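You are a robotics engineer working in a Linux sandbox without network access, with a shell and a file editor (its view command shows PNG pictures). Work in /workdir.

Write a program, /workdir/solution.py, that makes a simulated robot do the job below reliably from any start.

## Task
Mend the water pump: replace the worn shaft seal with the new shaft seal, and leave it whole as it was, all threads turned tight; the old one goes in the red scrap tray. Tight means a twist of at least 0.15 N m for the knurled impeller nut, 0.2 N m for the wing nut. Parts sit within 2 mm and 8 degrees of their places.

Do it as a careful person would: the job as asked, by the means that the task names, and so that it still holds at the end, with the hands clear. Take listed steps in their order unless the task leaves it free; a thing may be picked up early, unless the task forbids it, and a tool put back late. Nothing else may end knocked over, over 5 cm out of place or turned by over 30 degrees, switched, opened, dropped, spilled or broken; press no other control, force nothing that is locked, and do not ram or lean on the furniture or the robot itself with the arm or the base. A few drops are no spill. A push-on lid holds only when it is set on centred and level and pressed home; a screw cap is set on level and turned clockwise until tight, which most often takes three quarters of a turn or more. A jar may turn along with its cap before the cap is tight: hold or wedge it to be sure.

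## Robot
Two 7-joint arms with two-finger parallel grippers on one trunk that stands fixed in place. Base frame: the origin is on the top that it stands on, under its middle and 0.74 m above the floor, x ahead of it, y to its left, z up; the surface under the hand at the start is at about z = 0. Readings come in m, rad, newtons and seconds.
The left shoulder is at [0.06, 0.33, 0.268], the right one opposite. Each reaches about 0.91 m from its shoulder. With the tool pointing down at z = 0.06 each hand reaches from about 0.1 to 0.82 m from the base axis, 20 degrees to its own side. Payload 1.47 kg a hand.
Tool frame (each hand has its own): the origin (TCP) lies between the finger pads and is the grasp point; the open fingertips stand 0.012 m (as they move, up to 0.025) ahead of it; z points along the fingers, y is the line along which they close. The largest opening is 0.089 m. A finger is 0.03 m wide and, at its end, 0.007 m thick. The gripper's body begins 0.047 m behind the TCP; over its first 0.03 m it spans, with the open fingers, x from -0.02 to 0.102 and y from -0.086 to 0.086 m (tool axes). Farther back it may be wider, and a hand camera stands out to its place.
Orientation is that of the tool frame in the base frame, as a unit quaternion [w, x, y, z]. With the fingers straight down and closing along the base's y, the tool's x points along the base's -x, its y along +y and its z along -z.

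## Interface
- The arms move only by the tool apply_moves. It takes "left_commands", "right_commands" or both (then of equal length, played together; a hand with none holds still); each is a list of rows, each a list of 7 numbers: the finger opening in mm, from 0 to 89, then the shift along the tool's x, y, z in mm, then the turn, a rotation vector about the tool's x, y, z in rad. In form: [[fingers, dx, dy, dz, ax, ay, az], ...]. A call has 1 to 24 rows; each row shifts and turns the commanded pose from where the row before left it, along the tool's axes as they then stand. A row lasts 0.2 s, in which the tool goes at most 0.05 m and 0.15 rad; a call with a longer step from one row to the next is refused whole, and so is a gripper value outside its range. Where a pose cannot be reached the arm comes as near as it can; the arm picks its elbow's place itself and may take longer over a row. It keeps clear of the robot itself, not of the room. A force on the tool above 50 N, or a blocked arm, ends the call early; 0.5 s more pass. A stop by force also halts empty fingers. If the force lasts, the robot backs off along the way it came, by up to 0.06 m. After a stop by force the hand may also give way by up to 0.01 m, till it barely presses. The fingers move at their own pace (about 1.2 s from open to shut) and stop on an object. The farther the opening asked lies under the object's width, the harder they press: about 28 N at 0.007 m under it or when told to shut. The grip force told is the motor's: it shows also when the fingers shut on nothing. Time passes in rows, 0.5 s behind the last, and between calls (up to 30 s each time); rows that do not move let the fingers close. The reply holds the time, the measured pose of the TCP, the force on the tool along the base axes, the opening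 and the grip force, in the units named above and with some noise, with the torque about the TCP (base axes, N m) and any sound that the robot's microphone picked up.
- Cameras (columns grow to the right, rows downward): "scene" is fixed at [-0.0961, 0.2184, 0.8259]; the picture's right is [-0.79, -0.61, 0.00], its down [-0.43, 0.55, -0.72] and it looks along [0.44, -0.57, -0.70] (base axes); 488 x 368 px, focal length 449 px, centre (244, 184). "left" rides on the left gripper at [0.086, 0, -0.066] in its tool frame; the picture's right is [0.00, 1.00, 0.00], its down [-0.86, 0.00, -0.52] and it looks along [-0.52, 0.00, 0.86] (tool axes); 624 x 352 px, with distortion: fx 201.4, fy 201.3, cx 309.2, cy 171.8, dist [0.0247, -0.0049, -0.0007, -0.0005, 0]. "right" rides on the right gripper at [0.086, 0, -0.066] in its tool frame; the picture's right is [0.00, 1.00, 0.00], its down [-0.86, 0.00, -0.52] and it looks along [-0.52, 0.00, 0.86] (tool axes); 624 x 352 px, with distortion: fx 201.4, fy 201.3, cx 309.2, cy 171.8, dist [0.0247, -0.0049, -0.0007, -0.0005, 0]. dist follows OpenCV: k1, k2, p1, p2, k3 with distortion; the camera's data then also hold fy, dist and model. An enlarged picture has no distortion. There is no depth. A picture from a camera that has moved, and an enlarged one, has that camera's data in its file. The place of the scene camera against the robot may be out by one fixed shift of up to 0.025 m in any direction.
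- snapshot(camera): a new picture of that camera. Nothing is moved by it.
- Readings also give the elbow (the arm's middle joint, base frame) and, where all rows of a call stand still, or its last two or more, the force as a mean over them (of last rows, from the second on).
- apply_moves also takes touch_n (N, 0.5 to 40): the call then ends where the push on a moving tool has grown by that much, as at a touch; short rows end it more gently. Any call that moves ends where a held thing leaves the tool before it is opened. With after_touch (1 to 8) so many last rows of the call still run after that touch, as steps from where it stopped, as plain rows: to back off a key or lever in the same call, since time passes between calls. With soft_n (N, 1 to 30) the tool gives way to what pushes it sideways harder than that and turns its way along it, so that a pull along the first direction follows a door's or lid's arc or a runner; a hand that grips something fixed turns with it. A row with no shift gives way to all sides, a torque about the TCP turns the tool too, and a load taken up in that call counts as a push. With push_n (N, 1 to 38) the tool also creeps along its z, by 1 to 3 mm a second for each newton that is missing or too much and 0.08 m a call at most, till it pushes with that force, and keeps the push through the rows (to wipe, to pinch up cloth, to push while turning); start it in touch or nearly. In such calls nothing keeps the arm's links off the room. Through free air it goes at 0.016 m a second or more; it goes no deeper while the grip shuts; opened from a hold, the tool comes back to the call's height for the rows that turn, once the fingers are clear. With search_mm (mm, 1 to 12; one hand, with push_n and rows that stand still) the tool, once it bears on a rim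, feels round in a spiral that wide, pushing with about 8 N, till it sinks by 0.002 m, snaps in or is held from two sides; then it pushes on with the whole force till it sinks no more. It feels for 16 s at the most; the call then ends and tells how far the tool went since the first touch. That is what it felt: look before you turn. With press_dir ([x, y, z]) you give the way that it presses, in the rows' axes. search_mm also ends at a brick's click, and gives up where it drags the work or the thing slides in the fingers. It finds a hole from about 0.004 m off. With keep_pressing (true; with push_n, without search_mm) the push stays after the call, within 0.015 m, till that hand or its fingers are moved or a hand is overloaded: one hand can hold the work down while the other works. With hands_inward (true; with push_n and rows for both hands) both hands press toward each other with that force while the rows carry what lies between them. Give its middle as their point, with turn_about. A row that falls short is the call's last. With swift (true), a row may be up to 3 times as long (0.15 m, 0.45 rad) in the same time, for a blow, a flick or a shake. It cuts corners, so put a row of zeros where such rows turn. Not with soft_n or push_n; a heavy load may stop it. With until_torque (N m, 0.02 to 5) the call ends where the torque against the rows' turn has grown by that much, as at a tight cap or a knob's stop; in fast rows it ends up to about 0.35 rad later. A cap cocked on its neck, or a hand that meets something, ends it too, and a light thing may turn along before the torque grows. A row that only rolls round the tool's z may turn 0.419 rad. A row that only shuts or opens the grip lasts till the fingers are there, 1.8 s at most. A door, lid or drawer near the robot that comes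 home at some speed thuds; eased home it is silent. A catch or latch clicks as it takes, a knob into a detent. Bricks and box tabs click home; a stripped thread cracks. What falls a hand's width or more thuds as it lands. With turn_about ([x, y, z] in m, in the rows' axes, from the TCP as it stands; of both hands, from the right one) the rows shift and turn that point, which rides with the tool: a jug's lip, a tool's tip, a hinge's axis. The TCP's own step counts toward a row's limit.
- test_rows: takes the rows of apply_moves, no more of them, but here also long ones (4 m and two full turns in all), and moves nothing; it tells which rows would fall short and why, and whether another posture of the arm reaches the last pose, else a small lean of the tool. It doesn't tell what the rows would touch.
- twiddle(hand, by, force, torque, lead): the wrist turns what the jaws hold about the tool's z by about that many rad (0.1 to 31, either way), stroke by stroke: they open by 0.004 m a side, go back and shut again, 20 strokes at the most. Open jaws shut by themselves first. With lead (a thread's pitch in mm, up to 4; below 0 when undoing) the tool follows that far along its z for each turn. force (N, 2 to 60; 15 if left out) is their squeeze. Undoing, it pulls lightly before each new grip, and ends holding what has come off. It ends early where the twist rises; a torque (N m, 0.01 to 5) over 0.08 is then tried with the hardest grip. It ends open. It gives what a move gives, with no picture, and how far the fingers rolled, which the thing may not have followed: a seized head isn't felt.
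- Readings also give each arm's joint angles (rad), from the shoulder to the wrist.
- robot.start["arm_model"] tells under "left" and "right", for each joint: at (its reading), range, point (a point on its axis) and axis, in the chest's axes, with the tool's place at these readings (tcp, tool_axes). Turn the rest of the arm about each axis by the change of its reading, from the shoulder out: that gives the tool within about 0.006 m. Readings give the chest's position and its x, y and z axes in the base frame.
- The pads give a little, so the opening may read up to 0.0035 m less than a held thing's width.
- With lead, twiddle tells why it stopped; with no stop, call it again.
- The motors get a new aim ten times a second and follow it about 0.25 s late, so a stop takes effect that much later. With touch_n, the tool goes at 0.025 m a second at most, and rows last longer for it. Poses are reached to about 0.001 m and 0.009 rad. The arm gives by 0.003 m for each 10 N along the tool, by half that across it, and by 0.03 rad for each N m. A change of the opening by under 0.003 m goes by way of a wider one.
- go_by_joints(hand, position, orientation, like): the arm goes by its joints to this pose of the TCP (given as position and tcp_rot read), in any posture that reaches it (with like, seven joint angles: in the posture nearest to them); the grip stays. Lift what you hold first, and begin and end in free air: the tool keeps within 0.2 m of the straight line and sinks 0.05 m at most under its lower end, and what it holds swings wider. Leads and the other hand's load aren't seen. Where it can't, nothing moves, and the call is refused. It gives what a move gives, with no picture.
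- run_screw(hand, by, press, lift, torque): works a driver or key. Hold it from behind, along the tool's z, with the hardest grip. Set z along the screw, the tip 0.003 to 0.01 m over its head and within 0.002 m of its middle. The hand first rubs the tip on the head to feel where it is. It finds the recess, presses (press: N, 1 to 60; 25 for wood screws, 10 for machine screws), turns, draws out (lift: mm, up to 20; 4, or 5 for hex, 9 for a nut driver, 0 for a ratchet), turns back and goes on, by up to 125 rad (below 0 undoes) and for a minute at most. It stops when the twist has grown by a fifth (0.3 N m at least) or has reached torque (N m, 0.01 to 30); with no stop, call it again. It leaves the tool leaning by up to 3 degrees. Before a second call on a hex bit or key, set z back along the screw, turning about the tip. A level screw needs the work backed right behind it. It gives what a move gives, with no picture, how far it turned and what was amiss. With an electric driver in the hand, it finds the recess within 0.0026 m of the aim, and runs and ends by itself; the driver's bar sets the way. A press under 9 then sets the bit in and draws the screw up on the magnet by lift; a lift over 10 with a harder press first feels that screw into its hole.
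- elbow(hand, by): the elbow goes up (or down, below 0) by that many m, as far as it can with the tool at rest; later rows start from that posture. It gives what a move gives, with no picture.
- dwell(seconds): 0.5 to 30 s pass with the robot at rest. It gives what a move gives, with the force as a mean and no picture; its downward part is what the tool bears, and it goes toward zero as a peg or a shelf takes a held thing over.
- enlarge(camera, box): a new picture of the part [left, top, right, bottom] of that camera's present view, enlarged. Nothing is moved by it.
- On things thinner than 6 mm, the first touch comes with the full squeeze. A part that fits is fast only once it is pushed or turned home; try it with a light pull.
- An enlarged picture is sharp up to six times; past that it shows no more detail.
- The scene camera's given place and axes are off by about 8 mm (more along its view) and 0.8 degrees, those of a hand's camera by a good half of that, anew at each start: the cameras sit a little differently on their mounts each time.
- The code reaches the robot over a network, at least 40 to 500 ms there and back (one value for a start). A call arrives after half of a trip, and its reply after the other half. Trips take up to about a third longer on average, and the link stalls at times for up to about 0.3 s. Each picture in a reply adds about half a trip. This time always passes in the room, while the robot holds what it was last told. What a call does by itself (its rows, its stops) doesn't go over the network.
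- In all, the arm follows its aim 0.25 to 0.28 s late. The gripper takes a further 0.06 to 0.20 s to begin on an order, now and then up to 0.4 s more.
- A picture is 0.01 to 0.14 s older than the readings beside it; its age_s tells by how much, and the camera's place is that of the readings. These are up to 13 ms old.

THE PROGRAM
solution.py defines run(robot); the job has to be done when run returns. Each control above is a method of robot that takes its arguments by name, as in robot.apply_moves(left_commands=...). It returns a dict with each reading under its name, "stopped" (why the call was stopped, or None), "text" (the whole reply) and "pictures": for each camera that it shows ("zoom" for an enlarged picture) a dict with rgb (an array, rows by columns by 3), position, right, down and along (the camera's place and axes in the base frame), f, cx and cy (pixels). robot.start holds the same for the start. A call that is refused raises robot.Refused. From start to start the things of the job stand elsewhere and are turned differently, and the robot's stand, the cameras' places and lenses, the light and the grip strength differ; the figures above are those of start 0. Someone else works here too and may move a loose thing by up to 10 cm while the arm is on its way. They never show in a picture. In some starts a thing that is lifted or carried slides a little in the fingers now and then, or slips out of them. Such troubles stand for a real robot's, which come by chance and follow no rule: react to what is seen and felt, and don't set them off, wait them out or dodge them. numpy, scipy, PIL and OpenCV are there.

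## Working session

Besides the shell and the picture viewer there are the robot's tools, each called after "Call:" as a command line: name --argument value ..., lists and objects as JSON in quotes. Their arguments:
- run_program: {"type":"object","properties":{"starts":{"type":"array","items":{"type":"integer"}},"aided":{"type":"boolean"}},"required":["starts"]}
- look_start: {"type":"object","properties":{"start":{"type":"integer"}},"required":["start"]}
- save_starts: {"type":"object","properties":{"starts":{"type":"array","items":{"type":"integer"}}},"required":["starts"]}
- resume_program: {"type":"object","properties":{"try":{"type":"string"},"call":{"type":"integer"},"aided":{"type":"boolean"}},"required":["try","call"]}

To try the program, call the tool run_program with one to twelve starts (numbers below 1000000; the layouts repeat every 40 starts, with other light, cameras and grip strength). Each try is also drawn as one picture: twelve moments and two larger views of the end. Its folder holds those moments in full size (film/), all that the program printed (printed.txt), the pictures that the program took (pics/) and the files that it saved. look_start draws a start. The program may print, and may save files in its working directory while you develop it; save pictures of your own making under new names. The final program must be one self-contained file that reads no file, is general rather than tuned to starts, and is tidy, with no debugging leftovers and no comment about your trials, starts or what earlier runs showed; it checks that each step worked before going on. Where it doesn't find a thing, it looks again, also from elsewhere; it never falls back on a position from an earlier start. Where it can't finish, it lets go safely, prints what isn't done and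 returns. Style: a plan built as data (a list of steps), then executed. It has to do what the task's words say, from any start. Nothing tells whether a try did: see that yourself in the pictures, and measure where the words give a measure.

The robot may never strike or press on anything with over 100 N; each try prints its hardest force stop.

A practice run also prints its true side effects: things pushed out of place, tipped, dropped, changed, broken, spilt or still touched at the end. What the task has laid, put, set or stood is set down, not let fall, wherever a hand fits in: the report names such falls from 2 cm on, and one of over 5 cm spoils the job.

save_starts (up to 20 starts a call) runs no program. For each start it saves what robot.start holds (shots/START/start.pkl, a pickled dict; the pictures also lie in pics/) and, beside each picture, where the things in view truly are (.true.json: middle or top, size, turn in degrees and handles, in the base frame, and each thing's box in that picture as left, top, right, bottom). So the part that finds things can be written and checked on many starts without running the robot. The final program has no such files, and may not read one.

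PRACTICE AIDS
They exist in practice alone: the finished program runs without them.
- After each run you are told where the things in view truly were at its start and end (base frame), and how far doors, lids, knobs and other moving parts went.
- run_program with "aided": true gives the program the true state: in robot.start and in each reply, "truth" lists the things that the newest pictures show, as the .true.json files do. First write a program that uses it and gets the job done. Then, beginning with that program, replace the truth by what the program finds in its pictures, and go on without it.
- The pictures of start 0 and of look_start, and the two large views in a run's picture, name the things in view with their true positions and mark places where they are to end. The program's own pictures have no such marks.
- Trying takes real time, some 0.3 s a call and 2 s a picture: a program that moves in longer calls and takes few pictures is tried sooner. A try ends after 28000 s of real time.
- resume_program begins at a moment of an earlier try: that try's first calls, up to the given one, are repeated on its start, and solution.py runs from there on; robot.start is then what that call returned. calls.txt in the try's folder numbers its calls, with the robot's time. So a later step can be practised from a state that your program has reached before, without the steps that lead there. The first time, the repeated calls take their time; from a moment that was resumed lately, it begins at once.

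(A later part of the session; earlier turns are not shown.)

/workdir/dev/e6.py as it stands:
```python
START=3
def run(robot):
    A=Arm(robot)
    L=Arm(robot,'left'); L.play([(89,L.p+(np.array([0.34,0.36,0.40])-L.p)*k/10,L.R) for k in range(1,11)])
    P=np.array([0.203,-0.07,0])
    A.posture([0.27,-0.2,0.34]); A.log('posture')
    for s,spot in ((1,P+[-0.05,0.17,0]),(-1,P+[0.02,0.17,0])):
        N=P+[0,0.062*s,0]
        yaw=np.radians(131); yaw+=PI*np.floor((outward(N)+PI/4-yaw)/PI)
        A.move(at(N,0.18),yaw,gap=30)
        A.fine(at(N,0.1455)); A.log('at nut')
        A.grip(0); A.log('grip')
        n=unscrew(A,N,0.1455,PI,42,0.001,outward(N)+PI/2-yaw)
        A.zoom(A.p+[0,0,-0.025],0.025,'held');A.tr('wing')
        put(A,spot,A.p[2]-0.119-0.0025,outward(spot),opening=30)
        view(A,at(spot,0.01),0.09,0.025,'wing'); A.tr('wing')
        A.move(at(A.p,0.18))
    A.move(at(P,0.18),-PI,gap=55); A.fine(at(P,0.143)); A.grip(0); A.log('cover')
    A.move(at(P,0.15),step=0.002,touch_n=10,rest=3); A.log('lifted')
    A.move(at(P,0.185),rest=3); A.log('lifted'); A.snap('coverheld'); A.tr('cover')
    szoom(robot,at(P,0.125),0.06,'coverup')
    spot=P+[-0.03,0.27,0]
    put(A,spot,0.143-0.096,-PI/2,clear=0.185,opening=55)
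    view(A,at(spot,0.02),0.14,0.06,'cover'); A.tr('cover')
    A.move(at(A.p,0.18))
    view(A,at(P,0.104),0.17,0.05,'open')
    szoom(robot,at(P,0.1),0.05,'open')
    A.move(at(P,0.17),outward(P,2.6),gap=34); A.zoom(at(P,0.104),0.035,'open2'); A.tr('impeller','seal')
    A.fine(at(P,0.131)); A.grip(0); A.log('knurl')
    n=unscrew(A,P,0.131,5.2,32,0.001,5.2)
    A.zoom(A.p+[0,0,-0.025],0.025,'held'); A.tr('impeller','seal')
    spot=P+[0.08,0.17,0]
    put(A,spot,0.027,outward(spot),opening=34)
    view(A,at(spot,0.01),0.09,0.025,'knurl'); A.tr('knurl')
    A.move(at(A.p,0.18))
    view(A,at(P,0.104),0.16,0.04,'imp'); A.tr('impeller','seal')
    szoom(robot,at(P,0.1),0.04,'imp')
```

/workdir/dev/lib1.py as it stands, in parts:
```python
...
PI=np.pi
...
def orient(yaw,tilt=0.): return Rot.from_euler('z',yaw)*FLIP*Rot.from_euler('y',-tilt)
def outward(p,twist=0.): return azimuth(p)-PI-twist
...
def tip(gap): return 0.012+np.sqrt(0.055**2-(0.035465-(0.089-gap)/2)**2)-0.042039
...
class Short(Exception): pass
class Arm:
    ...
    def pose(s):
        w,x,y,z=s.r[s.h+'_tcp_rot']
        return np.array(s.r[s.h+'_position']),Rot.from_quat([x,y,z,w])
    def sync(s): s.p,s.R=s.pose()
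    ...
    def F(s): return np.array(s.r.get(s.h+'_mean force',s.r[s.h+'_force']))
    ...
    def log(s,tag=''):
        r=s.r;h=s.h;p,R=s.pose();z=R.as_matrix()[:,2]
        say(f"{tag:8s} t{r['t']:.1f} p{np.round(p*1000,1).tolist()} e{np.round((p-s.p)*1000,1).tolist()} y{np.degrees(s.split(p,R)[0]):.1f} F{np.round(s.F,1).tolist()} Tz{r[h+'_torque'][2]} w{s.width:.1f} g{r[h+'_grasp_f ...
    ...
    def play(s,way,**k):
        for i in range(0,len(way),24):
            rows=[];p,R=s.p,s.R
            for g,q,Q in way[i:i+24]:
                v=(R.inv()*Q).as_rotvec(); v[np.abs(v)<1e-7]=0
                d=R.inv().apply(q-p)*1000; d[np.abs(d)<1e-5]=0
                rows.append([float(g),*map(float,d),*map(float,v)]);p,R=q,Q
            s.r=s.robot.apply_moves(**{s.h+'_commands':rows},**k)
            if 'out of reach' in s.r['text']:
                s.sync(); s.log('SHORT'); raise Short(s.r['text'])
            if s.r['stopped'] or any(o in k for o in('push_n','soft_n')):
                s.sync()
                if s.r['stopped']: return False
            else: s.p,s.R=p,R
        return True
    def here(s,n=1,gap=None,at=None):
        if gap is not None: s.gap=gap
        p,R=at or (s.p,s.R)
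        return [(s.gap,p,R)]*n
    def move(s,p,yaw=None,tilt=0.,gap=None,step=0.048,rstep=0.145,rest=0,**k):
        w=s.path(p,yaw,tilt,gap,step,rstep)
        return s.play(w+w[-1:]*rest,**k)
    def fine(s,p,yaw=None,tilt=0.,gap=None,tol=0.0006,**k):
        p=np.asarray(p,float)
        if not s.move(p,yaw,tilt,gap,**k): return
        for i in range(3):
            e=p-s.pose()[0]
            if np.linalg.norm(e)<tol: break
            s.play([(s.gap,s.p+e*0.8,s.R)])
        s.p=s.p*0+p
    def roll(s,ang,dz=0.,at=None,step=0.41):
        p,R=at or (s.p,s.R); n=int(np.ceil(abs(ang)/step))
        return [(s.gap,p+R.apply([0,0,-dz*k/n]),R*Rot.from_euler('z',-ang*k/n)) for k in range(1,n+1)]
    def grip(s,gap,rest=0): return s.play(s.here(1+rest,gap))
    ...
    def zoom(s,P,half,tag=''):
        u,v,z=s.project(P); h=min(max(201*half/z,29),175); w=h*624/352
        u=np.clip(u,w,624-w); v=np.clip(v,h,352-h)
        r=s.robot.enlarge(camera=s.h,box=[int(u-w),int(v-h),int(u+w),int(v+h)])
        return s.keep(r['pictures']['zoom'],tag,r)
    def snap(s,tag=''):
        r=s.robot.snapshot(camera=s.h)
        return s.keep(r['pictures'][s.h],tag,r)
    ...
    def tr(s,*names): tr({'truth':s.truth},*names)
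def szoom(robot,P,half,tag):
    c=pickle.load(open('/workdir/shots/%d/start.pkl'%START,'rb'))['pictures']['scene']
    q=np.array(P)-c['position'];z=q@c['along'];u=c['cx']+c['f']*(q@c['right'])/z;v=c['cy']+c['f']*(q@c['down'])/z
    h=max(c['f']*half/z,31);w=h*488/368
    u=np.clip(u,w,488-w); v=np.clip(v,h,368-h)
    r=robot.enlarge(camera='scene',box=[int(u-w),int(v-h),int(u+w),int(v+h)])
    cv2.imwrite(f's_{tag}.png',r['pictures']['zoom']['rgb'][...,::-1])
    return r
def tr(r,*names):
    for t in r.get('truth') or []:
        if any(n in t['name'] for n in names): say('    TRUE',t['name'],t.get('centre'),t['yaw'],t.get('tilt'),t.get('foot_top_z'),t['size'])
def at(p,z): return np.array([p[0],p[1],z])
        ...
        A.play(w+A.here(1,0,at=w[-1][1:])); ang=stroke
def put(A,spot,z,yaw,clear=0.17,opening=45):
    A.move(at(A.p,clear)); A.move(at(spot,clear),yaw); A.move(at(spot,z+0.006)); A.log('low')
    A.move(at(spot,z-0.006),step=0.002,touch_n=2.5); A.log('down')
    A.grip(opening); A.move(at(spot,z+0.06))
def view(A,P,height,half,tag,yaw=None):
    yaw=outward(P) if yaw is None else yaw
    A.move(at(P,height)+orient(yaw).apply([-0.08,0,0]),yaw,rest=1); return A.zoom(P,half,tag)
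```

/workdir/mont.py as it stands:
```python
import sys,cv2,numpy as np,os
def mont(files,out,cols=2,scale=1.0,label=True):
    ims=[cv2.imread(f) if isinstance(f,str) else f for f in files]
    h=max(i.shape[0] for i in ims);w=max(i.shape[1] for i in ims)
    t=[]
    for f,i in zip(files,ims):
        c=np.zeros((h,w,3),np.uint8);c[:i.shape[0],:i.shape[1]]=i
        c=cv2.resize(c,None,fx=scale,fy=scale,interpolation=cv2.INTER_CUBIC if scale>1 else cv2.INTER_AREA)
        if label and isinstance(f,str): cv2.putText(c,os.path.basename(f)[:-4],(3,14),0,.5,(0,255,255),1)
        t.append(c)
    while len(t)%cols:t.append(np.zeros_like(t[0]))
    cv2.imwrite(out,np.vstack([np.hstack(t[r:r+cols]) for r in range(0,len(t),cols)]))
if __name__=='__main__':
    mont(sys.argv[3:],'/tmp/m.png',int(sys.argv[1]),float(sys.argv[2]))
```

Call:
run_program --starts '[3]' --aided true

```text
start 3: the program ran to its end; ended at 237 s after 113 calls; force stops 4, the hardest at 50 N; side effects: none; picture: runs/011_start3/film.png
truly, at the start (base frame, m): new shaft seal middle [0.263, -0.172, 0.006], turned -42.0 degrees; brass impeller middle [0.203, -0.07, 0.096], turned -90.0 degrees; pump cover middle [0.203, -0.07, 0.116], turned -90.0 degrees; knurled impeller nut middle [0.203, -0.07, 0.11], turned -90.0 degrees; wing nut middle [0.203, -0.008, 0.12], turned -90.0 degrees; wing nut middle [0.203, -0.132, 0.12], turned -90.0 degrees; red scrap tray top [0.278, -0.27, 0.004], turned -90.0 degrees; creased slot liner middle [0.287, -0.492, 0.039], turned -90.0 degrees; creased slot liner middle [0.287, -0.548, 0.039], turned -90.0 degrees; creased slot liner middle [0.241, -0.492, 0.039], turned -90.0 degrees; creased slot liner middle [0.241, -0.548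, 0.039], turned -90.0 degrees; creased slot liner middle [0.195, -0.492, 0.039], turned -90.0 degrees; creased slot liner middle [0.195, -0.548, 0.039], turned -90.0 degrees; liner rack middle [0.218, -0.52, 0.015], turned -90.0 degrees; leaflet middle [0.506, -0.012, 0.133], turned -110.0 degrees; water pump body middle [0.208, -0.07, 0.06], turned -90.0 degrees
truly, at the end (base frame, m): new shaft seal middle [0.263, -0.172, 0.006], turned -42.0 degrees; brass impeller middle [0.196, -0.07, 0.096], turned -97.0 degrees; pump cover middle [0.196, -0.071, 0.116], turned -97.0 degrees; knurled impeller nut middle [0.196, -0.07, 0.11], turned -97.0 degrees; wing nut middle [0.154, 0.099, 0.01], turned -142.0 degrees; wing nut middle [0.189, -0.132, 0.122], turned -80.0 degrees; red scrap tray top [0.278, -0.27, 0.004], turned -90.0 degrees; water pump body middle [0.201, -0.071, 0.06], turned -97.0 degrees; seal card middle [0.163, -0.24, 0.002], turned -90.0 degrees; scrap tray middle [0.278, -0.27, 0.016], turned -90.0 degrees; leaflet middle [0.506, -0.012, 0.133], turned -110.0 degrees; creased slot liner middle [0.149, -0.492, 0.039], turned -90.0 degrees; creased slot liner middle [0.195, -0.492, 0.039], turned -90.0 degrees; creased slot liner middle [0.241, -0.492, 0.039], turned -90.0 degrees; three-eared end shield middle [0.297, 0.385, 0.014], turned -90.0 degrees; creased slot liner middle [0.287, -0.492, 0.039], turned -90.0 degrees
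```

```bash
cd /workdir; d=$(ls -d runs/* | tail -1); cut -c1-200 $d/log.txt | awk '!/^undo/ || NR%3==0'; python3 mont.py 3 1 $d/r[01]*.png $d/s_*.png
```

```text
posture  t7.3 p[270.0, -200.0, 339.7] e[0.0, 0.0, -0.3] y-148.0 F[0.3, 0.8, 0.5] Tz0.02 w88.7 g0 J3 0.01 
at nut   t12.7 p[202.7, -7.8, 145.7] e[-0.3, 0.2, 0.2] y-229.2 F[0.3, -1.1, -0.4] Tz-0.02 w30.0 g0 J3 0.92 
grip     t14.4 p[202.7, -7.8, 145.5] e[-0.3, 0.2, 0.0] y-229.3 F[0.0, 0.2, 0.0] Tz0.01 w3.2 g26 J3 0.92 
  pull   t26.9 p[202.5, -8.1, 146.7] e[-0.5, -0.1, -3.9] y-23.5 F[-0.7, 6.6, -5.9] Tz-0.03 w3.2 g25 J3 0.28 
  pull   t36.7 p[202.1, -7.5, 147.0] e[-0.9, 0.5, -4.1] y-23.7 F[-3.0, 5.7, -6.4] Tz0.02 w3.2 g25 J3 0.27 
undo2.07 t44.9 p[202.1, -7.7, 148.1] e[-0.9, 0.3, -1.5] y-23.7 F[-1.8, 5.0, -2.2] Tz-0.03 w3.2 g25 J3 0.26 
  pull   t46.5 p[202.1, -7.8, 148.1] e[-0.9, 0.2, -3.5] y-23.7 F[-0.4, 7.2, -7.0] Tz-0.01 w3.2 g26 J3 0.26 
  pull   t55.8 p[202.2, -7.9, 148.8] e[-0.8, 0.1, -3.3] y-23.7 F[-0.8, 5.1, -5.0] Tz-0.02 w3.2 g25 J3 0.25 
  pull   t73.0 p[202.3, -7.8, 148.9] e[-0.7, 0.2, -4.2] y-23.8 F[-1.1, 3.4, -6.2] Tz0.01 w3.2 g26 J3 0.24 
undo5.07 t97.0 p[202.5, -7.9, 149.2] e[-0.5, 0.1, -3.4] y-23.5 F[-2.3, 4.3, -5.2] Tz-0.04 w3.2 g25 J3 0.23 
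  pull   t106.3 p[202.2, -7.8, 149.4] e[-0.8, 0.2, -5.7] y-23.7 F[0.0, 7.0, -7.5] Tz-0.02 w3.2 g26 J3 0.23 
undo6.07 t114.2 p[202.0, -7.6, 151.8] e[-1.0, 0.4, -1.8] y-23.7 F[-2.8, 2.1, -0.4] Tz-0.01 w3.2 g26 J3 0.23 
  pull   t115.7 p[203.0, -8.7, 153.9] e[0.0, -0.7, -1.7] y-24.3 F[-0.0, -0.1, -0.4] Tz0.04 w3.2 g26 J3 0.23 
    TRUE wing nut [0.204, -0.009, 0.13] -64.0 0 [0.12, 0.14] [0.027, 0.024, 0.02]
    TRUE wing nut [0.203, -0.132, 0.12] -90.0 0 [0.11, 0.13] [0.027, 0.024, 0.02]
low      t121.0 p[155.0, 100.5, 36.7] e[2.0, 0.5, -3.4] y-102.3 F[0.3, -0.5, -0.2] Tz-0.01 w3.2 g26 J3 0.46 
down     t122.6 p[154.8, 100.1, 34.1] e[0.0, 0.0, 0.0] y-102.5 F[0.1, -0.3, 0.7] Tz0.04 w3.2 g25 J3 0.46 stopped in row 5 (right hand): the force on the tool changed by as much as was asked; the comma
    TRUE wing nut [0.154, 0.099, 0.01] -142.0 0 [0.0, 0.02] [0.027, 0.024, 0.02]
    TRUE wing nut [0.203, -0.132, 0.12] -90.0 0 [0.11, 0.13] [0.027, 0.024, 0.02]
at nut   t135.0 p[203.1, -132.3, 145.8] e[0.1, -0.3, 0.3] y-228.8 F[1.2, -0.8, -0.2] Tz0.02 w30.2 g0 J3 0.57 
grip     t136.5 p[203.1, -132.2, 145.5] e[0.1, -0.2, 0.0] y-228.8 F[0.4, 0.1, -0.1] Tz0.0 w3.0 g25 J3 0.57 
  pull   t149.0 p[202.3, -131.7, 146.8] e[-0.7, 0.3, -3.7] y-35.2 F[-4.6, 7.9, -7.6] Tz-0.05 w3.0 g25 J3 -0.13 
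  pull   t158.4 p[202.2, -131.6, 147.2] e[-0.8, 0.4, -3.8] y-35.2 F[-8.8, 4.3, -3.0] Tz0.0 w3.0 g26 J3 -0.13 
undo2.04 t166.2 p[202.4, -131.4, 146.6] e[-0.6, 0.6, -2.9] y-35.3 F[-7.8, 3.1, 0.1] Tz0.03 w3.0 g25 J3 -0.12 
  pull   t167.7 p[202.4, -131.5, 146.6] e[-0.6, 0.5, -4.9] y-35.3 F[-5.3, 4.5, -2.1] Tz0.01 w3.0 g26 J3 -0.12 
    TRUE wing nut [0.154, 0.099, 0.01] -142.0 0 [0.0, 0.02] [0.027, 0.024, 0.02]
    TRUE wing nut [0.203, -0.132, 0.122] -75.0 0 [0.112, 0.132] [0.027, 0.024, 0.02]
low      t171.3 p[205.9, -107.2, 151.1] e[0.0, 0.0, 0.0] y-35.8 F[-1.9, -5.8, 1.3] Tz0.03 w0.1 g19 J3 -0.08 stops so far: 1, the hardest at 50 N | stopped in row 3 (right hand): the force on the tool 
down     t172.4 p[205.8, -107.7, 151.4] e[0.0, 0.0, 0.0] y-35.6 F[-0.4, -0.7, 0.0] Tz0.03 w0.1 g19 J3 -0.08 stops so far: 1, the hardest at 50 N | stopped in row 2 (right hand): the force on the tool 
    TRUE wing nut [0.154, 0.099, 0.01] -142.0 0 [0.0, 0.02] [0.027, 0.024, 0.02]
    TRUE wing nut [0.192, -0.131, 0.122] -79.0 0 [0.112, 0.132] [0.027, 0.024, 0.02]
cover    t187.4 p[202.5, -70.0, 142.5] e[-0.5, 0.0, -0.5] y-179.9 F[-0.2, 1.2, -0.1] Tz0.01 w39.6 g28 J3 0.49 stops so far: 3, the hardest at 50 N
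lifted   t189.3 p[201.9, -70.8, 144.9] e[0.0, 0.0, 0.0] y-180.0 F[3.5, 4.7, -8.2] Tz0.0 w39.6 g28 J3 0.48 stops so far: 3, the hardest at 50 N | stopped in row 6 (right hand): the force on the tool ch
lifted   t190.6 p[203.4, -68.6, 187.4] e[0.0, 0.0, 0.0] y-180.1 F[-1.6, -1.4, -0.0] Tz0.01 w0.0 g23 J3 0.45 stops so far: 3, the hardest at 50 N | stopped in row 4 (right hand): the held thing left th
    TRUE pump cover [0.197, -0.07, 0.116] -97.0 0 [0.096, 0.136] [0.143, 0.09, 0.04]
    TRUE fuse cover [0.188, 0.325, 0.015] -90.0 0 [0.0, 0.03] [0.039, 0.029, 0.03]
low      t196.6 p[174.7, 200.6, 54.0] e[1.7, 0.6, 1.0] y-90.0 F[0.0, 0.4, -0.2] Tz0.01 w0.0 g22 J3 0.55 stops so far: 3, the hardest at 50 N
down     t198.8 p[173.9, 199.9, 41.6] e[0.9, -0.1, 0.6] y-90.0 F[0.3, -0.1, -0.5] Tz0.02 w0.0 g23 J3 0.54 stops so far: 3, the hardest at 50 N
    TRUE pump cover [0.197, -0.07, 0.116] -97.0 0 [0.096, 0.136] [0.143, 0.09, 0.04]
    TRUE fuse cover [0.188, 0.325, 0.015] -90.0 0 [0.0, 0.03] [0.039, 0.029, 0.03]
    TRUE new shaft seal [0.263, -0.172, 0.006] -42.0 0 [0.0, 0.012] [0.025, 0.025, 0.012]
    TRUE brass impeller [0.196, -0.07, 0.096] -97.0 0 [0.088, 0.104] [0.066, 0.066, 0.016]
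    TRUE knurled impeller nut [0.196, -0.07, 0.11] -97.0 0 [0.104, 0.116] [0.022, 0.022, 0.012]
    TRUE seal card [0.163, -0.24, 0.002] -90.0 0 [0.0, 0.003] [0.06, 0.06, 0.003]
knurl    t214.3 p[204.1, -70.4, 160.6] e[0.0, -0.1, -0.2] y-267.9 F[-0.1, -0.1, 0.8] Tz0.02 w0.0 g23 J3 0.95 stops so far: 4, the hardest at 50 N
  pull   t219.7 p[203.8, -70.0, 164.9] e[-0.3, 0.3, -0.7] y30.1 F[0.0, 0.4, -0.2] Tz-0.03 w0.0 g23 J3 0.01 stops so far: 4, the hardest at 50 N
    TRUE new shaft seal [0.263, -0.172, 0.006] -42.0 0 [0.0, 0.012] [0.025, 0.025, 0.012]
    TRUE brass impeller [0.196, -0.07, 0.096] -97.0 0 [0.088, 0.104] [0.066, 0.066, 0.016]
    TRUE knurled impeller nut [0.196, -0.07, 0.11] -97.0 0 [0.104, 0.116] [0.022, 0.022, 0.012]
    TRUE seal card [0.163, -0.24, 0.002] -90.0 0 [0.0, 0.003] [0.06, 0.06, 0.003]
low      t226.7 p[280.8, 102.3, 32.5] e[-2.2, 2.3, -0.5] y-117.3 F[0.2, 0.2, 0.8] Tz0.03 w0.0 g23 J3 0.26 stops so far: 4, the hardest at 50 N
down     t228.9 p[282.1, 100.3, 24.5] e[0.0, 0.0, 0.0] y-117.3 F[0.8, -0.1, 0.0] Tz0.02 w0.0 g23 J3 0.26 stops so far: 4, the hardest at 50 N | stopped in row 7 (right hand): the force on the tool cha
    TRUE knurled impeller nut [0.196, -0.07, 0.11] -97.0 0 [0.104, 0.116] [0.022, 0.022, 0.012]
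    TRUE new shaft seal [0.263, -0.172, 0.006] -42.0 0 [0.0, 0.012] [0.025, 0.025, 0.012]
    TRUE brass impeller [0.196, -0.07, 0.096] -97.0 0 [0.088, 0.104] [0.066, 0.066, 0.016]
    TRUE knurled impeller nut [0.196, -0.07, 0.11] -97.0 0 [0.104, 0.116] [0.022, 0.022, 0.012]
    TRUE seal card [0.163, -0.24, 0.002] -90.0 0 [0.0, 0.003] [0.06, 0.06, 0.003]
```

```bash
cd /workdir
python3 - <<'E'
import pickle
d={s:tuple(pickle.load(open(f'/workdir/shots/{s}/start.pkl','rb'))['left_position']) for s in range(40)}
pickle.dump(d,open('/workdir/dev/startid.pkl','wb'))
E
cat >> dev/lib1.py <<'E'
def which(robot):
    d=pickle.load(open('/workdir/dev/startid.pkl','rb'))
    return min(d,key=lambda s:np.linalg.norm(np.array(d[s])-robot.start['left_position']))
UP=[0,0,-1]
def unscrew(A,c,z,stroke,opening,pitch,first,V=0):
    total=0;ang=first
    opt=[{},dict(push_n=3,press_dir=UP),dict(push_n=3,press_dir=UP,soft_n=2),dict(soft_n=2)][V]
    for i in range(20):
        z0=A.pose()[0][2]
        w=A.roll(ang,dz=pitch*ang/(2*PI)+(0 if 'push_n' in opt else 0.002)); A.play(w+w[-1:]*2,**opt); total+=ang; A.log('undo%.2f'%(total/2/PI))
        if A.pose()[0][2]>z0+0.006: return total
        if 'push_n' not in opt and A.F[2]>-3.5:
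            p,R=A.p,A.R
            A.play(A.here(4),push_n=5,press_dir=UP); A.log('  pull')
            if A.pose()[0][2]>z0+0.006: return total
        goal=at(c,z+pitch*total/(2*PI))
        w=A.here(1,opening)+A.roll(-stroke,dz=goal[2]-A.p[2])
        A.play(w); A.log('   back')
        A.play([(opening,A.p+goal-A.pose()[0],orient(A.yaw))]+A.here(1,0,at=(A.p+goal-A.pose()[0],orient(A.yaw)))); A.p=goal; A.log('   grip'); ang=stroke
    raise Exception('stuck')
E
python3 - <<'E'
s=open('/workdir/dev/e6.py').read()
s=s.replace("START=3\ndef run(robot):\n","def run(robot):\n    global START\n    START=which(robot); V={3:0,7:1,8:2,9:3}[START]\n")
s=s.replace("yaw+=PI*np.floor((outward(N)+PI/4-yaw)/PI)","yaw+=PI*np.floor((outward(N)+PI/3-yaw)/PI)")
s=s.replace("outward(N)+PI/2-yaw)","outward(N)+PI/2-yaw,V)").replace("32,0.001,5.2)","32,0.001,5.2,V)")
s=s.replace("put(A,spot,A.p[2]-0.119-0.0025,","put(A,spot,0.036,")
open('/workdir/dev/e6.py','w').write(s)
E
cat dev/lib1.py dev/e6.py > solution.py
```

```text
(no output)
```

Call:
run_program --starts '[3,7,8,9]' --aided true

```text
start 3: the program ran to its end; ended at 331 s after 160 calls; force stops 2, the hardest at 50 N; side effects: none; picture: runs/012_start3/film.png
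truly, at the start (base frame, m): new shaft seal middle [0.263, -0.172, 0.006], turned -42.0 degrees; brass impeller middle [0.203, -0.07, 0.096], turned -90.0 degrees; pump cover middle [0.203, -0.07, 0.116], turned -90.0 degrees; knurled impeller nut middle [0.203, -0.07, 0.11], turned -90.0 degrees; wing nut middle [0.203, -0.008, 0.12], turned -90.0 degrees; wing nut middle [0.203, -0.132, 0.12], turned -90.0 degrees; red scrap tray top [0.278, -0.27, 0.004], turned -90.0 degrees; creased slot liner middle [0.287, -0.492, 0.039], turned -90.0 degrees; creased slot liner middle [0.287, -0.548, 0.039], turned -90.0 degrees; creased slot liner middle [0.241, -0.492, 0.039], turned -90.0 degrees; creased slot liner middle [0.241, -0.548, 0.039], turned -90.0 degrees; creased slot liner middle [0.195, -0.492, 0.039], turned -90.0 degrees; creased slot liner middle [0.195, -0.548, 0.039], turned -90.0 degrees; liner rack middle [0.218, -0.52, 0.015], turned -90.0 degrees; leaflet middle [0.506, -0.012, 0.133], turned -110.0 degrees; water pump body middle [0.208, -0.07, 0.06], turned -90.0 degrees
truly, at the end (base frame, m): new shaft seal middle [0.263, -0.172, 0.006], turned -42.0 degrees; brass impeller middle [0.194, -0.059, 0.096], turned -99.0 degrees; pump cover middle [0.194, -0.059, 0.116], turned -99.0 degrees; knurled impeller nut middle [0.194, -0.059, 0.11], turned -99.0 degrees; wing nut middle [0.152, 0.099, 0.01], turned -142.0 degrees; wing nut middle [0.22, 0.097, 0.01], turned -151.0 degrees; red scrap tray top [0.278, -0.27, 0.004], turned -90.0 degrees; water pump body middle [0.198, -0.06, 0.06], turned -99.0 degrees; seal card middle [0.163, -0.24, 0.002], turned -90.0 degrees; scrap tray middle [0.278, -0.27, 0.016], turned -90.0 degrees;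 leaflet middle [0.506, -0.012, 0.133], turned -110.0 degrees; creased slot liner middle [0.149, -0.492, 0.039], turned -90.0 degrees; creased slot liner middle [0.195, -0.492, 0.039], turned -90.0 degrees; creased slot liner middle [0.241, -0.492, 0.039], turned -90.0 degrees; three-eared end shield middle [0.297, 0.385, 0.014], turned -90.0 degrees; creased slot liner middle [0.287, -0.492, 0.039], turned -90.0 degrees

start 7: the program ran to its end; ended at 333 s after 145 calls; force stops 4, the hardest at 52 N; side effects: none; picture: runs/012_start7/film.png
truly, at the start (base frame, m): new shaft seal middle [0.159, 0.035, 0.006], turned -1.0 degrees; pump cover middle [0.203, -0.07, 0.116], turned -90.0 degrees; knurled impeller nut middle [0.203, -0.07, 0.11], turned -90.0 degrees; wing nut middle [0.203, -0.008, 0.12], turned -90.0 degrees; wing nut middle [0.203, -0.132, 0.12], turned -90.0 degrees; red scrap tray top [0.278, -0.27, 0.004], turned -90.0 degrees; leaflet middle [0.513, -0.034, 0.133], turned -79.0 degrees; creased slot liner middle [0.287, -0.492, 0.039], turned -90.0 degrees; creased slot liner middle [0.241, -0.492, 0.039], turned -90.0 degrees; creased slot liner middle [0.287, -0.548, 0.039], turned -90.0 degrees; scrap tray middle [0.278, -0.27, 0.016], turned -90.0 degrees; creased slot liner middle [0.241, -0.548, 0.039], turned -90.0 degrees; liner rack middle [0.218, -0.52, 0.015], turned -90.0 degrees; water pump body middle [0.208, -0.07, 0.06], turned -90.0 degrees; seal card middle [0.163, -0.24, 0.002], turned -90.0 degrees
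truly, at the end (base frame, m): new shaft seal middle [0.159, 0.035, 0.006], turned -1.0 degrees; brass impeller middle [0.199, -0.059, 0.096], turned -86.0 degrees; pump cover middle [0.199, -0.059, 0.116], turned -86.0 degrees; knurled impeller nut middle [0.199, -0.059, 0.11], turned -85.0 degrees; wing nut middle [0.153, 0.101, 0.01], turned -142.0 degrees; wing nut middle [0.255, 0.037, 0.006], turned 166.0 degrees; red scrap tray top [0.278, -0.27, 0.004], turned -90.0 degrees; water pump body middle [0.203, -0.059, 0.06], turned -86.0 degrees; seal card middle [0.163, -0.24, 0.002], turned -90.0 degrees; scrap tray middle [0.278, -0.27, 0.016], turned -90.0 degrees; leaflet middle [0.513, -0.034, 0.133], turned -79.0 degrees; creased slot liner middle [0.195, -0.492, 0.039], turned -90.0 degrees; creased slot liner middle [0.241, -0.492, 0.039], turned -90.0 degrees; three-eared end shield middle [0.297, 0.385, 0.014], turned -90.0 degrees; creased slot liner middle [0.287, -0.492, 0.039], turned -90.0 degrees; liner rack middle [0.218, -0.52, 0.015], turned -90.0 degrees

start 8: the program ran to its end; ended at 305 s after 148 calls; force stops 5, the hardest at 52 N; side effects: none; picture: runs/012_start8/film.png
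truly, at the start (base frame, m): new shaft seal middle [0.293, -0.129, 0.006], turned -166.0 degrees; pump cover middle [0.203, -0.07, 0.116], turned -90.0 degrees; knurled impeller nut middle [0.203, -0.07, 0.11], turned -90.0 degrees; wing nut middle [0.203, -0.008, 0.12], turned -90.0 degrees; wing nut middle [0.203, -0.132, 0.12], turned -90.0 degrees; red scrap tray top [0.278, -0.27, 0.004], turned -90.0 degrees; leaflet middle [0.473, -0.004, 0.133], turned -101.0 degrees; scrap tray middle [0.278, -0.27, 0.016], turned -90.0 degrees; creased slot liner middle [0.287, -0.492, 0.039], turned -90.0 degrees; creased slot liner middle [0.241, -0.492, 0.039], turned -90.0 degrees; creased slot liner middle [0.195, -0.492, 0.039], turned -90.0 degrees; creased slot liner middle [0.287, -0.548, 0.039], turned -90.0 degrees; seal card middle [0.163, -0.24, 0.002], turned -90.0 degrees; creased slot liner middle [0.241, -0.548, 0.039], turned -90.0 degrees; water pump body middle [0.208, -0.07, 0.06], turned -90.0 degrees; creased slot liner middle [0.195, -0.548, 0.039], turned -90.0 degrees
truly, at the end (base frame, m): new shaft seal middle [0.293, -0.129, 0.006], turned -166.0 degrees; brass impeller middle [0.208, -0.046, 0.096], turned -83.0 degrees; pump cover middle [0.209, -0.045, 0.116], turned -83.0 degrees; knurled impeller nut middle [0.208, -0.046, 0.11], turned -83.0 degrees; wing nut middle [0.154, 0.1, 0.01], turned 38.0 degrees; wing nut middle [0.167, 0.202, 0.01], turned 140.0 degrees; red scrap tray top [0.278, -0.27, 0.004], turned -90.0 degrees; water pump body middle [0.213, -0.045, 0.06], turned -83.0 degrees; seal card middle [0.163, -0.24, 0.002], turned -90.0 degrees; scrap tray middle [0.278, -0.27, 0.016], turned -90.0 degrees; leaflet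 middle [0.473, -0.004, 0.133], turned -101.0 degrees; creased slot liner middle [0.195, -0.492, 0.039], turned -90.0 degrees; creased slot liner middle [0.241, -0.492, 0.039], turned -90.0 degrees; three-eared end shield middle [0.297, 0.385, 0.014], turned -90.0 degrees; creased slot liner middle [0.287, -0.492, 0.039], turned -90.0 degrees; liner rack middle [0.218, -0.52, 0.015], turned -90.0 degrees

start 9: the program ran to its end; ended at 327 s after 166 calls; force stops 3, the hardest at 58 N; side effects: pm pump tipped; pm pump was pushed out of place; picture: runs/012_start9/film.png
truly, at the start (base frame, m): new shaft seal middle [0.189, -0.308, 0.006], turned -97.0 degrees; pump cover middle [0.203, -0.07, 0.116], turned -90.0 degrees; knurled impeller nut middle [0.203, -0.07, 0.11], turned -90.0 degrees; wing nut middle [0.203, -0.008, 0.12], turned -90.0 degrees; wing nut middle [0.203, -0.132, 0.12], turned -90.0 degrees; red scrap tray top [0.278, -0.27, 0.004], turned -90.0 degrees; creased slot liner middle [0.287, -0.492, 0.039], turned -90.0 degrees; leaflet middle [0.471, 0.007, 0.133], turned -92.0 degrees; creased slot liner middle [0.241, -0.492, 0.039], turned -90.0 degrees; creased slot liner middle [0.287, -0.548, 0.039], turned -90.0 degrees; creased slot liner middle [0.241, -0.548, 0.039], turned -90.0 degrees; scrap tray middle [0.278, -0.27, 0.016], turned -90.0 degrees; liner rack middle [0.218, -0.52, 0.015], turned -90.0 degrees; water pump body middle [0.208, -0.07, 0.06], turned -90.0 degrees; seal card middle [0.163, -0.24, 0.002], turned -90.0 degrees; large bare stator middle [0.318, -0.705, 0.033], turned -90.0 degrees
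truly, at the end (base frame, m): new shaft seal middle [0.189, -0.308, 0.006], turned -97.0 degrees; brass impeller middle [0.163, -0.015, 0.072], turned -91.0 degrees; pump cover middle [0.146, 0.023, 0.067], turned 150.0 degrees; knurled impeller nut middle [0.164, -0.001, 0.073], turned -89.0 degrees; wing nut middle [0.153, 0.101, 0.01], turned -142.0 degrees; wing nut middle [0.357, 0.083, 0.006], turned -91.0 degrees; red scrap tray top [0.278, -0.27, 0.004], turned -90.0 degrees; water pump body middle [0.167, -0.052, 0.069], turned -91.0 degrees; seal card middle [0.163, -0.24, 0.002], turned -90.0 degrees; scrap tray middle [0.278, -0.27, 0.016], turned -90.0 degrees; leaflet middle [0.471, 0.007, 0.133], turned -92.0 degrees; creased slot liner middle [0.149, -0.492, 0.039], turned -90.0 degrees; creased slot liner middle [0.195, -0.492, 0.039], turned -90.0 degrees; creased slot liner middle [0.241, -0.492, 0.039], turned -90.0 degrees; three-eared end shield middle [0.297, 0.385, 0.014], turned -90.0 degrees; creased slot liner middle [0.287, -0.492, 0.039], turned -90.0 degrees
```

```bash
cd /workdir; for d in $(ls -d runs/* | tail -4); do echo $d; grep -A2 -E "undo(2\.[0-4]|5\.[5-9]|6\.)" $d/log.txt | head -9 | cut -c1-150; done
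```

```text
runs/012_start3
undo2.07 t45.1 p[202.8, -8.1, 147.4] e[-0.2, -0.1, -2.2] y-24.1 F[0.5, 1.9, -1.8] Tz0.01 w3.1 g26 J3 0.26 
  pull   t46.6 p[202.8, -8.1, 147.4] e[0.0, 0.0, 0.0] y-24.1 F[1.0, 2.7, -4.9] Tz0.01 w3.1 g25 J3 0.26 
   back  t50.1 p[202.9, -8.2, 150.8] e[0.1, -0.1, 3.2] y-204.2 F[-0.3, -0.4, 0.9] Tz-0.01 w41.9 g0 J3 0.73 
--
undo5.57 t110.3 p[203.4, -8.3, 151.5] e[0.4, -0.3, -1.6] y-23.8 F[3.8, -1.4, -4.9] Tz-0.02 w3.1 g25 J3 0.23 
   back  t113.9 p[202.3, -6.8, 151.5] e[-0.7, 1.2, 0.4] y-204.5 F[0.0, -0.2, -0.8] Tz0.02 w42.0 g0 J3 0.71 
   grip  t115.8 p[204.0, -8.6, 151.2] e[1.0, -0.6, 0.1] y-204.1 F[0.5, 2.1, 0.4] Tz0.02 w3.1 g26 J3 0.70 
undo6.07 t118.5 p[202.5, -7.7, 152.8] e[-0.5, 0.3, -0.8] y-23.8 F[-2.4, 2.4, -0.3] Tz-0.02 w3.1 g25 J3 0.23 
  pull   t120.0 p[203.3, -8.5, 161.2] e[0.0, 0.0, 0.0] y-24.1 F[-0.6, 0.3, -0.0] Tz-0.02 w3.1 g26 J3 0.23 
runs/012_start7
undo2.07 t45.5 p[203.0, -8.0, 147.4] e[0.0, 0.0, 0.0] y-23.8 F[-0.4, 0.5, -2.9] Tz0.04 w3.1 g26 J3 0.26 
   back  t48.8 p[203.4, -8.1, 150.1] e[0.4, -0.1, 2.5] y-204.2 F[0.2, 0.7, 0.8] Tz0.0 w41.8 g0 J3 0.72 
   grip  t50.8 p[203.6, -8.1, 147.3] e[0.6, -0.1, -0.3] y-204.0 F[-0.9, -2.0, -0.1] Tz-0.02 w3.3 g26 J3 0.73 
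--
undo5.57 t107.0 p[203.9, -8.4, 151.5] e[0.0, 0.0, 0.0] y-23.9 F[4.5, 0.9, -2.5] Tz-0.02 w3.1 g26 J3 0.21 
   back  t110.3 p[202.2, -8.2, 151.0] e[-1.7, 0.2, -0.1] y-204.2 F[0.4, -0.3, 0.3] Tz0.0 w42.2 g0 J3 0.70 
   grip  t112.7 p[203.1, -7.9, 150.8] e[0.1, 0.1, -0.3] y-204.0 F[-0.6, -1.8, -0.4] Tz-0.02 w3.1 g26 J3 0.70 
undo6.07 t115.8 p[203.4, -7.9, 157.1] e[0.0, 0.0, 0.0] y-24.0 F[-0.2, -0.3, -0.1] Tz0.01 w3.1 g26 J3 0.21 
    TRUE wing nut [0.203, -0.008, 0.132] -64.0 0 [0.122, 0.142] [0.027, 0.024, 0.02]
runs/012_start8
undo2.07 t41.7 p[202.9, -7.9, 148.1] e[0.0, 0.0, 0.0] y-23.7 F[-0.1, 0.2, -2.5] Tz0.01 w3.1 g25 J3 0.25 
   back  t44.8 p[203.1, -8.2, 149.2] e[0.2, -0.3, 1.6] y-204.2 F[0.1, -0.4, -0.2] Tz0.0 w42.4 g0 J3 0.73 
   grip  t46.9 p[203.5, -8.1, 147.3] e[0.5, -0.1, -0.3] y-203.9 F[-1.5, -2.1, 0.4] Tz0.04 w3.0 g25 J3 0.73 
--
undo5.57 t97.5 p[203.0, -7.6, 151.2] e[0.0, 0.0, 0.0] y-23.5 F[0.4, 0.3, -2.7] Tz0.02 w3.4 g25 J3 0.23 
   back  t100.6 p[202.1, -7.4, 152.0] e[-0.9, 0.2, 0.9] y-203.7 F[-0.7, -0.1, 0.5] Tz-0.02 w41.7 g0 J3 0.70 
   grip  t102.5 p[203.9, -8.4, 151.1] e[0.9, -0.4, 0.0] y-203.7 F[0.5, -0.7, 0.0] Tz0.04 w3.4 g25 J3 0.70 
undo6.07 t105.4 p[203.4, -6.8, 156.0] e[0.0, 0.0, 0.0] y-23.5 F[-0.3, -0.3, 0.1] Tz-0.01 w3.4 g25 J3 0.23 
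   back  t108.5 p[203.3, -6.9, 150.6] e[-0.1, -0.1, -1.0] y-203.8 F[0.7, 0.9, 0.1] Tz0.0 w41.8 g0 J3 0.69 
runs/012_start9
undo2.07 t45.7 p[202.9, -7.8, 147.2] e[0.0, 0.0, 0.0] y-23.8 F[-0.3, -0.9, -1.7] Tz0.0 w3.2 g25 J3 0.26 
  pull   t47.2 p[202.9, -7.8, 147.2] e[0.0, 0.0, 0.0] y-23.8 F[0.0, 0.0, -5.4] Tz-0.01 w3.2 g25 J3 0.27 
   back  t51.1 p[203.6, -7.9, 148.3] e[0.7, -0.1, 0.7] y-203.9 F[0.9, -0.1, 0.3] Tz0.01 w42.1 g0 J3 0.73 
--
undo5.57 t114.3 p[202.6, -7.6, 151.2] e[0.0, 0.0, 0.0] y-23.5 F[-1.4, 0.3, -0.3] Tz0.04 w3.2 g26 J3 0.23 
  pull   t115.8 p[202.7, -7.6, 151.3] e[0.0, 0.0, 0.0] y-23.7 F[-0.6, -1.8, -5.4] Tz-0.01 w3.2 g25 J3 0.23 
   back  t119.2 p[203.4, -7.0, 154.4] e[0.7, 0.6, 3.3] y-203.9 F[0.0, 0.4, 0.2] Tz0.0 w41.9 g0 J3 0.70 
--
undo6.07 t124.0 p[203.2, -7.7, 153.4] e[0.0, 0.0, 0.0] y-23.7 F[0.0, 0.0, -0.3] Tz-0.03 w2.9 g26 J3 0.22 
```

```bash
cd /workdir; d=runs/012_start3; grep -v -E "^(   back|   grip|  pull|undo[0-5])" $d/log.txt | tail -32 | head -16| cut -c1-230; grep -c . $d/calls.txt; awk '$2>215 && $2<250' $d/calls.txt | tr '\n' ';'; echo; grep -E "^undo" runs/012_start8/log.txt | tail -16 | cut -c1-120
```

```text
undo6.04 t253.2 p[202.9, -131.8, 152.5] e[-0.1, 0.2, -1.0] y-35.3 F[-3.4, 1.7, -0.0] Tz-0.05 w3.1 g25 J3 -0.10 
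    TRUE wing nut [0.152, 0.099, 0.01] -142.0 0 [0.0, 0.02] [0.027, 0.024, 0.02]
    TRUE wing nut [0.204, -0.133, 0.136] -76.0 0 [0.126, 0.146] [0.027, 0.024, 0.02]
low      t260.0 p[220.1, 102.1, 41.2] e[-2.9, 2.1, -0.8] y-110.6 F[-0.3, -0.5, 0.6] Tz0.01 w3.1 g25 J3 0.27 
down     t261.8 p[221.6, 100.2, 34.7] e[0.0, 0.0, 0.0] y-110.6 F[-0.1, 0.3, 0.3] Tz-0.01 w3.1 g25 J3 0.26 stopped in row 6 (right hand): the force on the tool changed by as much as was asked; the commanded pose now lies on the row
    TRUE wing nut [0.152, 0.099, 0.01] -142.0 0 [0.0, 0.02] [0.027, 0.024, 0.02]
    TRUE wing nut [0.22, 0.097, 0.01] -151.0 0 [0.0, 0.02] [0.027, 0.024, 0.02]
cover    t280.0 p[204.5, -65.5, 149.3] e[1.5, 4.5, 6.3] y-180.0 F[-5.0, 24.9, 36.3] Tz-0.09 w63.6 g21 J3 0.36 stops so far: 1, the hardest at 50 N
lifted   t281.7 p[205.3, -68.5, 163.2] e[0.0, 0.0, 0.0] y-179.4 F[-3.8, -23.9, 24.1] Tz0.66 w10.9 g25 J3 0.33 stops so far: 1, the hardest at 50 N | stopped in row 5 (right hand): the force on the tool changed by as much as was as
lifted   t283.2 p[201.6, -65.2, 180.3] e[-1.4, 4.8, -4.7] y-180.0 F[-0.1, -0.1, 0.2] Tz0.01 w0.0 g20 J3 0.37 stops so far: 1, the hardest at 50 N
    TRUE pump cover [0.194, -0.059, 0.116] -99.0 0 [0.096, 0.136] [0.143, 0.09, 0.04]
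    TRUE fuse cover [0.188, 0.325, 0.015] -90.0 0 [0.0, 0.03] [0.039, 0.029, 0.03]
low      t289.2 p[174.6, 205.0, 47.8] e[1.6, 5.0, -5.2] y-90.4 F[-0.3, -0.1, 0.4] Tz0.0 w0.0 g20 J3 0.47 stops so far: 1, the hardest at 50 N
down     t291.4 p[173.6, 205.2, 34.6] e[0.6, 5.2, -6.4] y-90.4 F[-0.3, 0.6, 0.4] Tz0.03 w0.0 g19 J3 0.45 stops so far: 1, the hardest at 50 N
    TRUE pump cover [0.194, -0.059, 0.116] -99.0 0 [0.096, 0.136] [0.143, 0.09, 0.04]
    TRUE fuse cover [0.188, 0.325, 0.015] -90.0 0 [0.0, 0.03] [0.039, 0.029, 0.03]
160
94 215.8 s apply_moves;95 217.7 s apply_moves;96 220.4 s apply_moves;97 221.9 s apply_moves;98 226.0 s apply_moves;99 227.9 s apply_moves;100 231.3 s apply_moves;101 232.9 s apply_moves;102 236.4 s apply_moves;103 239.1 s apply_moves;104 242.6 s apply_moves;105 244.1 s apply_moves;106 248.4 s apply_moves;
undo6.07 t105.4 p[203.4, -6.8, 156.0] e[0.0, 0.0, 0.0] y-23.5 F[-0.3, -0.3, 0.1] Tz-0.01 w3.4 g25 J3 0.23 
undo6.57 t113.4 p[203.2, -7.7, 166.7] e[0.0, 0.0, 0.0] y-23.5 F[-0.1, 0.2, -0.1] Tz0.0 w3.2 g25 J3 0.20 
undo0.54 t138.3 p[203.2, -132.0, 146.6] e[0.0, 0.0, 0.0] y-36.1 F[-0.4, 0.8, -3.2] Tz0.01 w3.1 g26 J3 -0.15 
undo1.04 t146.0 p[203.1, -131.7, 146.2] e[0.0, 0.0, 0.0] y-35.7 F[-0.9, -0.8, -4.3] Tz-0.01 w3.0 g25 J3 -0.13 
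undo1.54 t154.1 p[203.2, -131.8, 146.2] e[0.0, 0.0, 0.0] y-35.7 F[-2.4, -1.9, -2.5] Tz-0.04 w3.3 g26 J3 -0.13 
undo2.04 t162.1 p[203.4, -132.1, 147.2] e[0.0, 0.0, 0.0] y-35.9 F[-1.5, -1.2, -3.5] Tz0.04 w3.2 g26 J3 -0.12 
undo2.54 t170.6 p[202.5, -131.7, 148.3] e[0.0, 0.0, 0.0] y-35.6 F[-2.4, 0.2, -4.3] Tz-0.01 w3.2 g25 J3 -0.12 
undo3.04 t179.4 p[203.2, -131.9, 148.8] e[0.0, 0.0, 0.0] y-35.5 F[-2.4, -2.1, -2.7] Tz-0.06 w3.3 g25 J3 -0.11 
undo3.54 t188.2 p[203.0, -131.8, 149.0] e[0.0, 0.0, 0.0] y-35.9 F[-2.1, -1.4, -3.3] Tz0.01 w3.1 g26 J3 -0.11 
undo4.04 t196.8 p[203.2, -132.2, 149.1] e[0.0, 0.0, 0.0] y-35.7 F[-0.9, -0.4, -3.4] Tz0.02 w3.2 g26 J3 -0.10 
undo4.54 t204.7 p[202.4, -131.3, 150.4] e[0.0, 0.0, 0.0] y-35.6 F[-3.3, -1.7, -3.5] Tz-0.01 w3.4 g26 J3 -0.10 
undo5.04 t213.1 p[202.6, -131.6, 150.3] e[0.0, 0.0, 0.0] y-35.5 F[-2.8, -0.8, -3.4] Tz-0.01 w3.3 g25 J3 -0.11 
undo5.54 t221.4 p[202.8, -131.9, 151.0] e[0.0, 0.0, 0.0] y-35.4 F[-2.1, -1.6, -3.4] Tz-0.01 w3.5 g26 J3 -0.10 
undo6.04 t230.0 p[203.4, -131.9, 155.1] e[0.0, 0.0, 0.0] y-35.5 F[-0.2, 0.0, 0.1] Tz0.01 w3.0 g26 J3 -0.10 
undo6.54 t238.4 p[202.2, -132.2, 165.9] e[0.0, 0.0, 0.0] y-35.4 F[0.0, -0.3, 0.1] Tz0.01 w3.1 g25 J3 -0.11 
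undo0.83 t288.6 p[207.5, -68.0, 185.2] e[0.0, 0.0, 0.0] y29.7 F[-0.3, -0.3, 0.3] Tz-0.02 w0.0 g21 J3 -0.13 stops so far:
```

```bash
cd /workdir; awk '$2>258 && $2<281' runs/012_start3/calls.txt | tr '\n' ';'
python3 - <<'E'
s=open('/workdir/dev/lib1.py').read()
s=s.replace("""            if s.r['stopped'] or any(""","""            if s.r['stopped'] and 'passed its limit' in s.r['stopped']:
                s.sync(); s.log('HIT'); raise Short(s.r['stopped'])
            if s.r['stopped'] or any(""")
s=s.replace("def put(A,spot,z,yaw,clear=0.17","def put(A,spot,z,yaw,clear=0.19")
s=s.replace("if A.pose()[0][2]>z0+0.006: return total\n        if 'push_n' not in opt and A.F[2]>-3.5:","if A.pose()[0][2]>z0+0.006: return total\n        if A.F[2]>-1.5:")
open('/workdir/dev/lib1.py','w').write(s)
E
cat > dev/e7.py <<'E'
START=3
def run(robot):
    A=Arm(robot); A.gap=30; V=1
    P=np.array([0.203,-0.07,0])
    A.zoom(at(A.p,0.01),0.03,'wing'); A.tr('wing','body')
    A.move(at(A.p,0.19))
    A.move(at(P,0.19),-PI,gap=60); A.fine(at(P,0.165)); A.zoom(at(P,0.13),0.05,'precover'); A.tr('cover')
    A.fine(at(P,0.143)); A.grip(0); A.log('cover')
    A.move(at(P,0.15),step=0.002,touch_n=10,rest=3); A.log('lifted')
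    A.move(at(P,0.195),rest=3); A.log('lifted'); A.snap('coverheld'); A.tr('cover')
    szoom(robot,at(P,0.125),0.06,'coverup')
    spot=P+[-0.03,0.27,0]
    put(A,spot,0.143-0.096,-PI/2,clear=0.195,opening=55)
    view(A,at(spot,0.02),0.18,0.06,'cover'); A.tr('cover')
    view(A,at(P,0.104),0.18,0.05,'open')
    szoom(robot,at(P,0.1),0.05,'open')
    A.move(at(P,0.17),outward(P,2.6),gap=34); A.zoom(at(P,0.104),0.035,'open2'); A.tr('impeller','seal')
    A.fine(at(P,0.131)); A.grip(0); A.log('knurl')
    n=unscrew(A,P,0.131,5.2,32,0.001,5.2,V)
    A.zoom(A.p+[0,0,-0.025],0.025,'held'); A.tr('impeller','seal')
    spot=P+[0.08,0.2,0]
    put(A,spot,0.027,outward(spot),opening=34)
    A.zoom(at(spot,0.01),0.025,'knurl'); A.tr('knurl')
    A.move(at(A.p,0.18))
    view(A,at(P,0.104),0.17,0.04,'imp'); A.tr('impeller','seal')
    szoom(robot,at(P,0.1),0.04,'imp')
    A.move(at(P,0.17),-PI/2,gap=80); A.zoom(at(P,0.1),0.035,'imp2')
    A.fine(at(P,0.0975+tip(0.064))); A.grip(0); A.log('imp')
    A.move(at(P,0.13),step=0.002,touch_n=10,rest=3); A.log('lifted')
    A.move(at(P,0.165),rest=3); A.log('lifted'); A.zoom(A.p-[0,0,0.02],0.04,'impheld'); A.tr('impeller','seal')
    szoom(robot,at(P,0.12),0.045,'impup')
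    spot=P+[0.09,0.29,0]
    put(A,spot,0.0975+tip(0.064)-0.088,outward(spot),opening=80)
    view(A,at(spot,0.01),0.10,0.04,'impdown'); A.tr('impeller')
    A.move(at(A.p,0.18))
    view(A,at(P,0.09),0.17,0.04,'seal'); A.tr('seal')
    szoom(robot,at(P,0.1),0.04,'seal')
    A.move(at(P,0.15),-PI,gap=36); A.zoom(at(P,0.09),0.03,'seal2')
E
cat dev/lib1.py dev/e7.py > solution.py
```

```text
112 258.7 s apply_moves;113 260.0 s apply_moves;114 261.8 s apply_moves;115 263.3 s apply_moves;116 264.6 s apply_moves;117 265.9 s apply_moves;118 266.1 s enlarge;119 267.4 s apply_moves;120 270.1 s apply_moves;121 271.0 s apply_moves;122 271.9 s apply_moves;123 273.4 s apply_moves;124 274.3 s apply_moves;125 280.0 s apply_moves;
```

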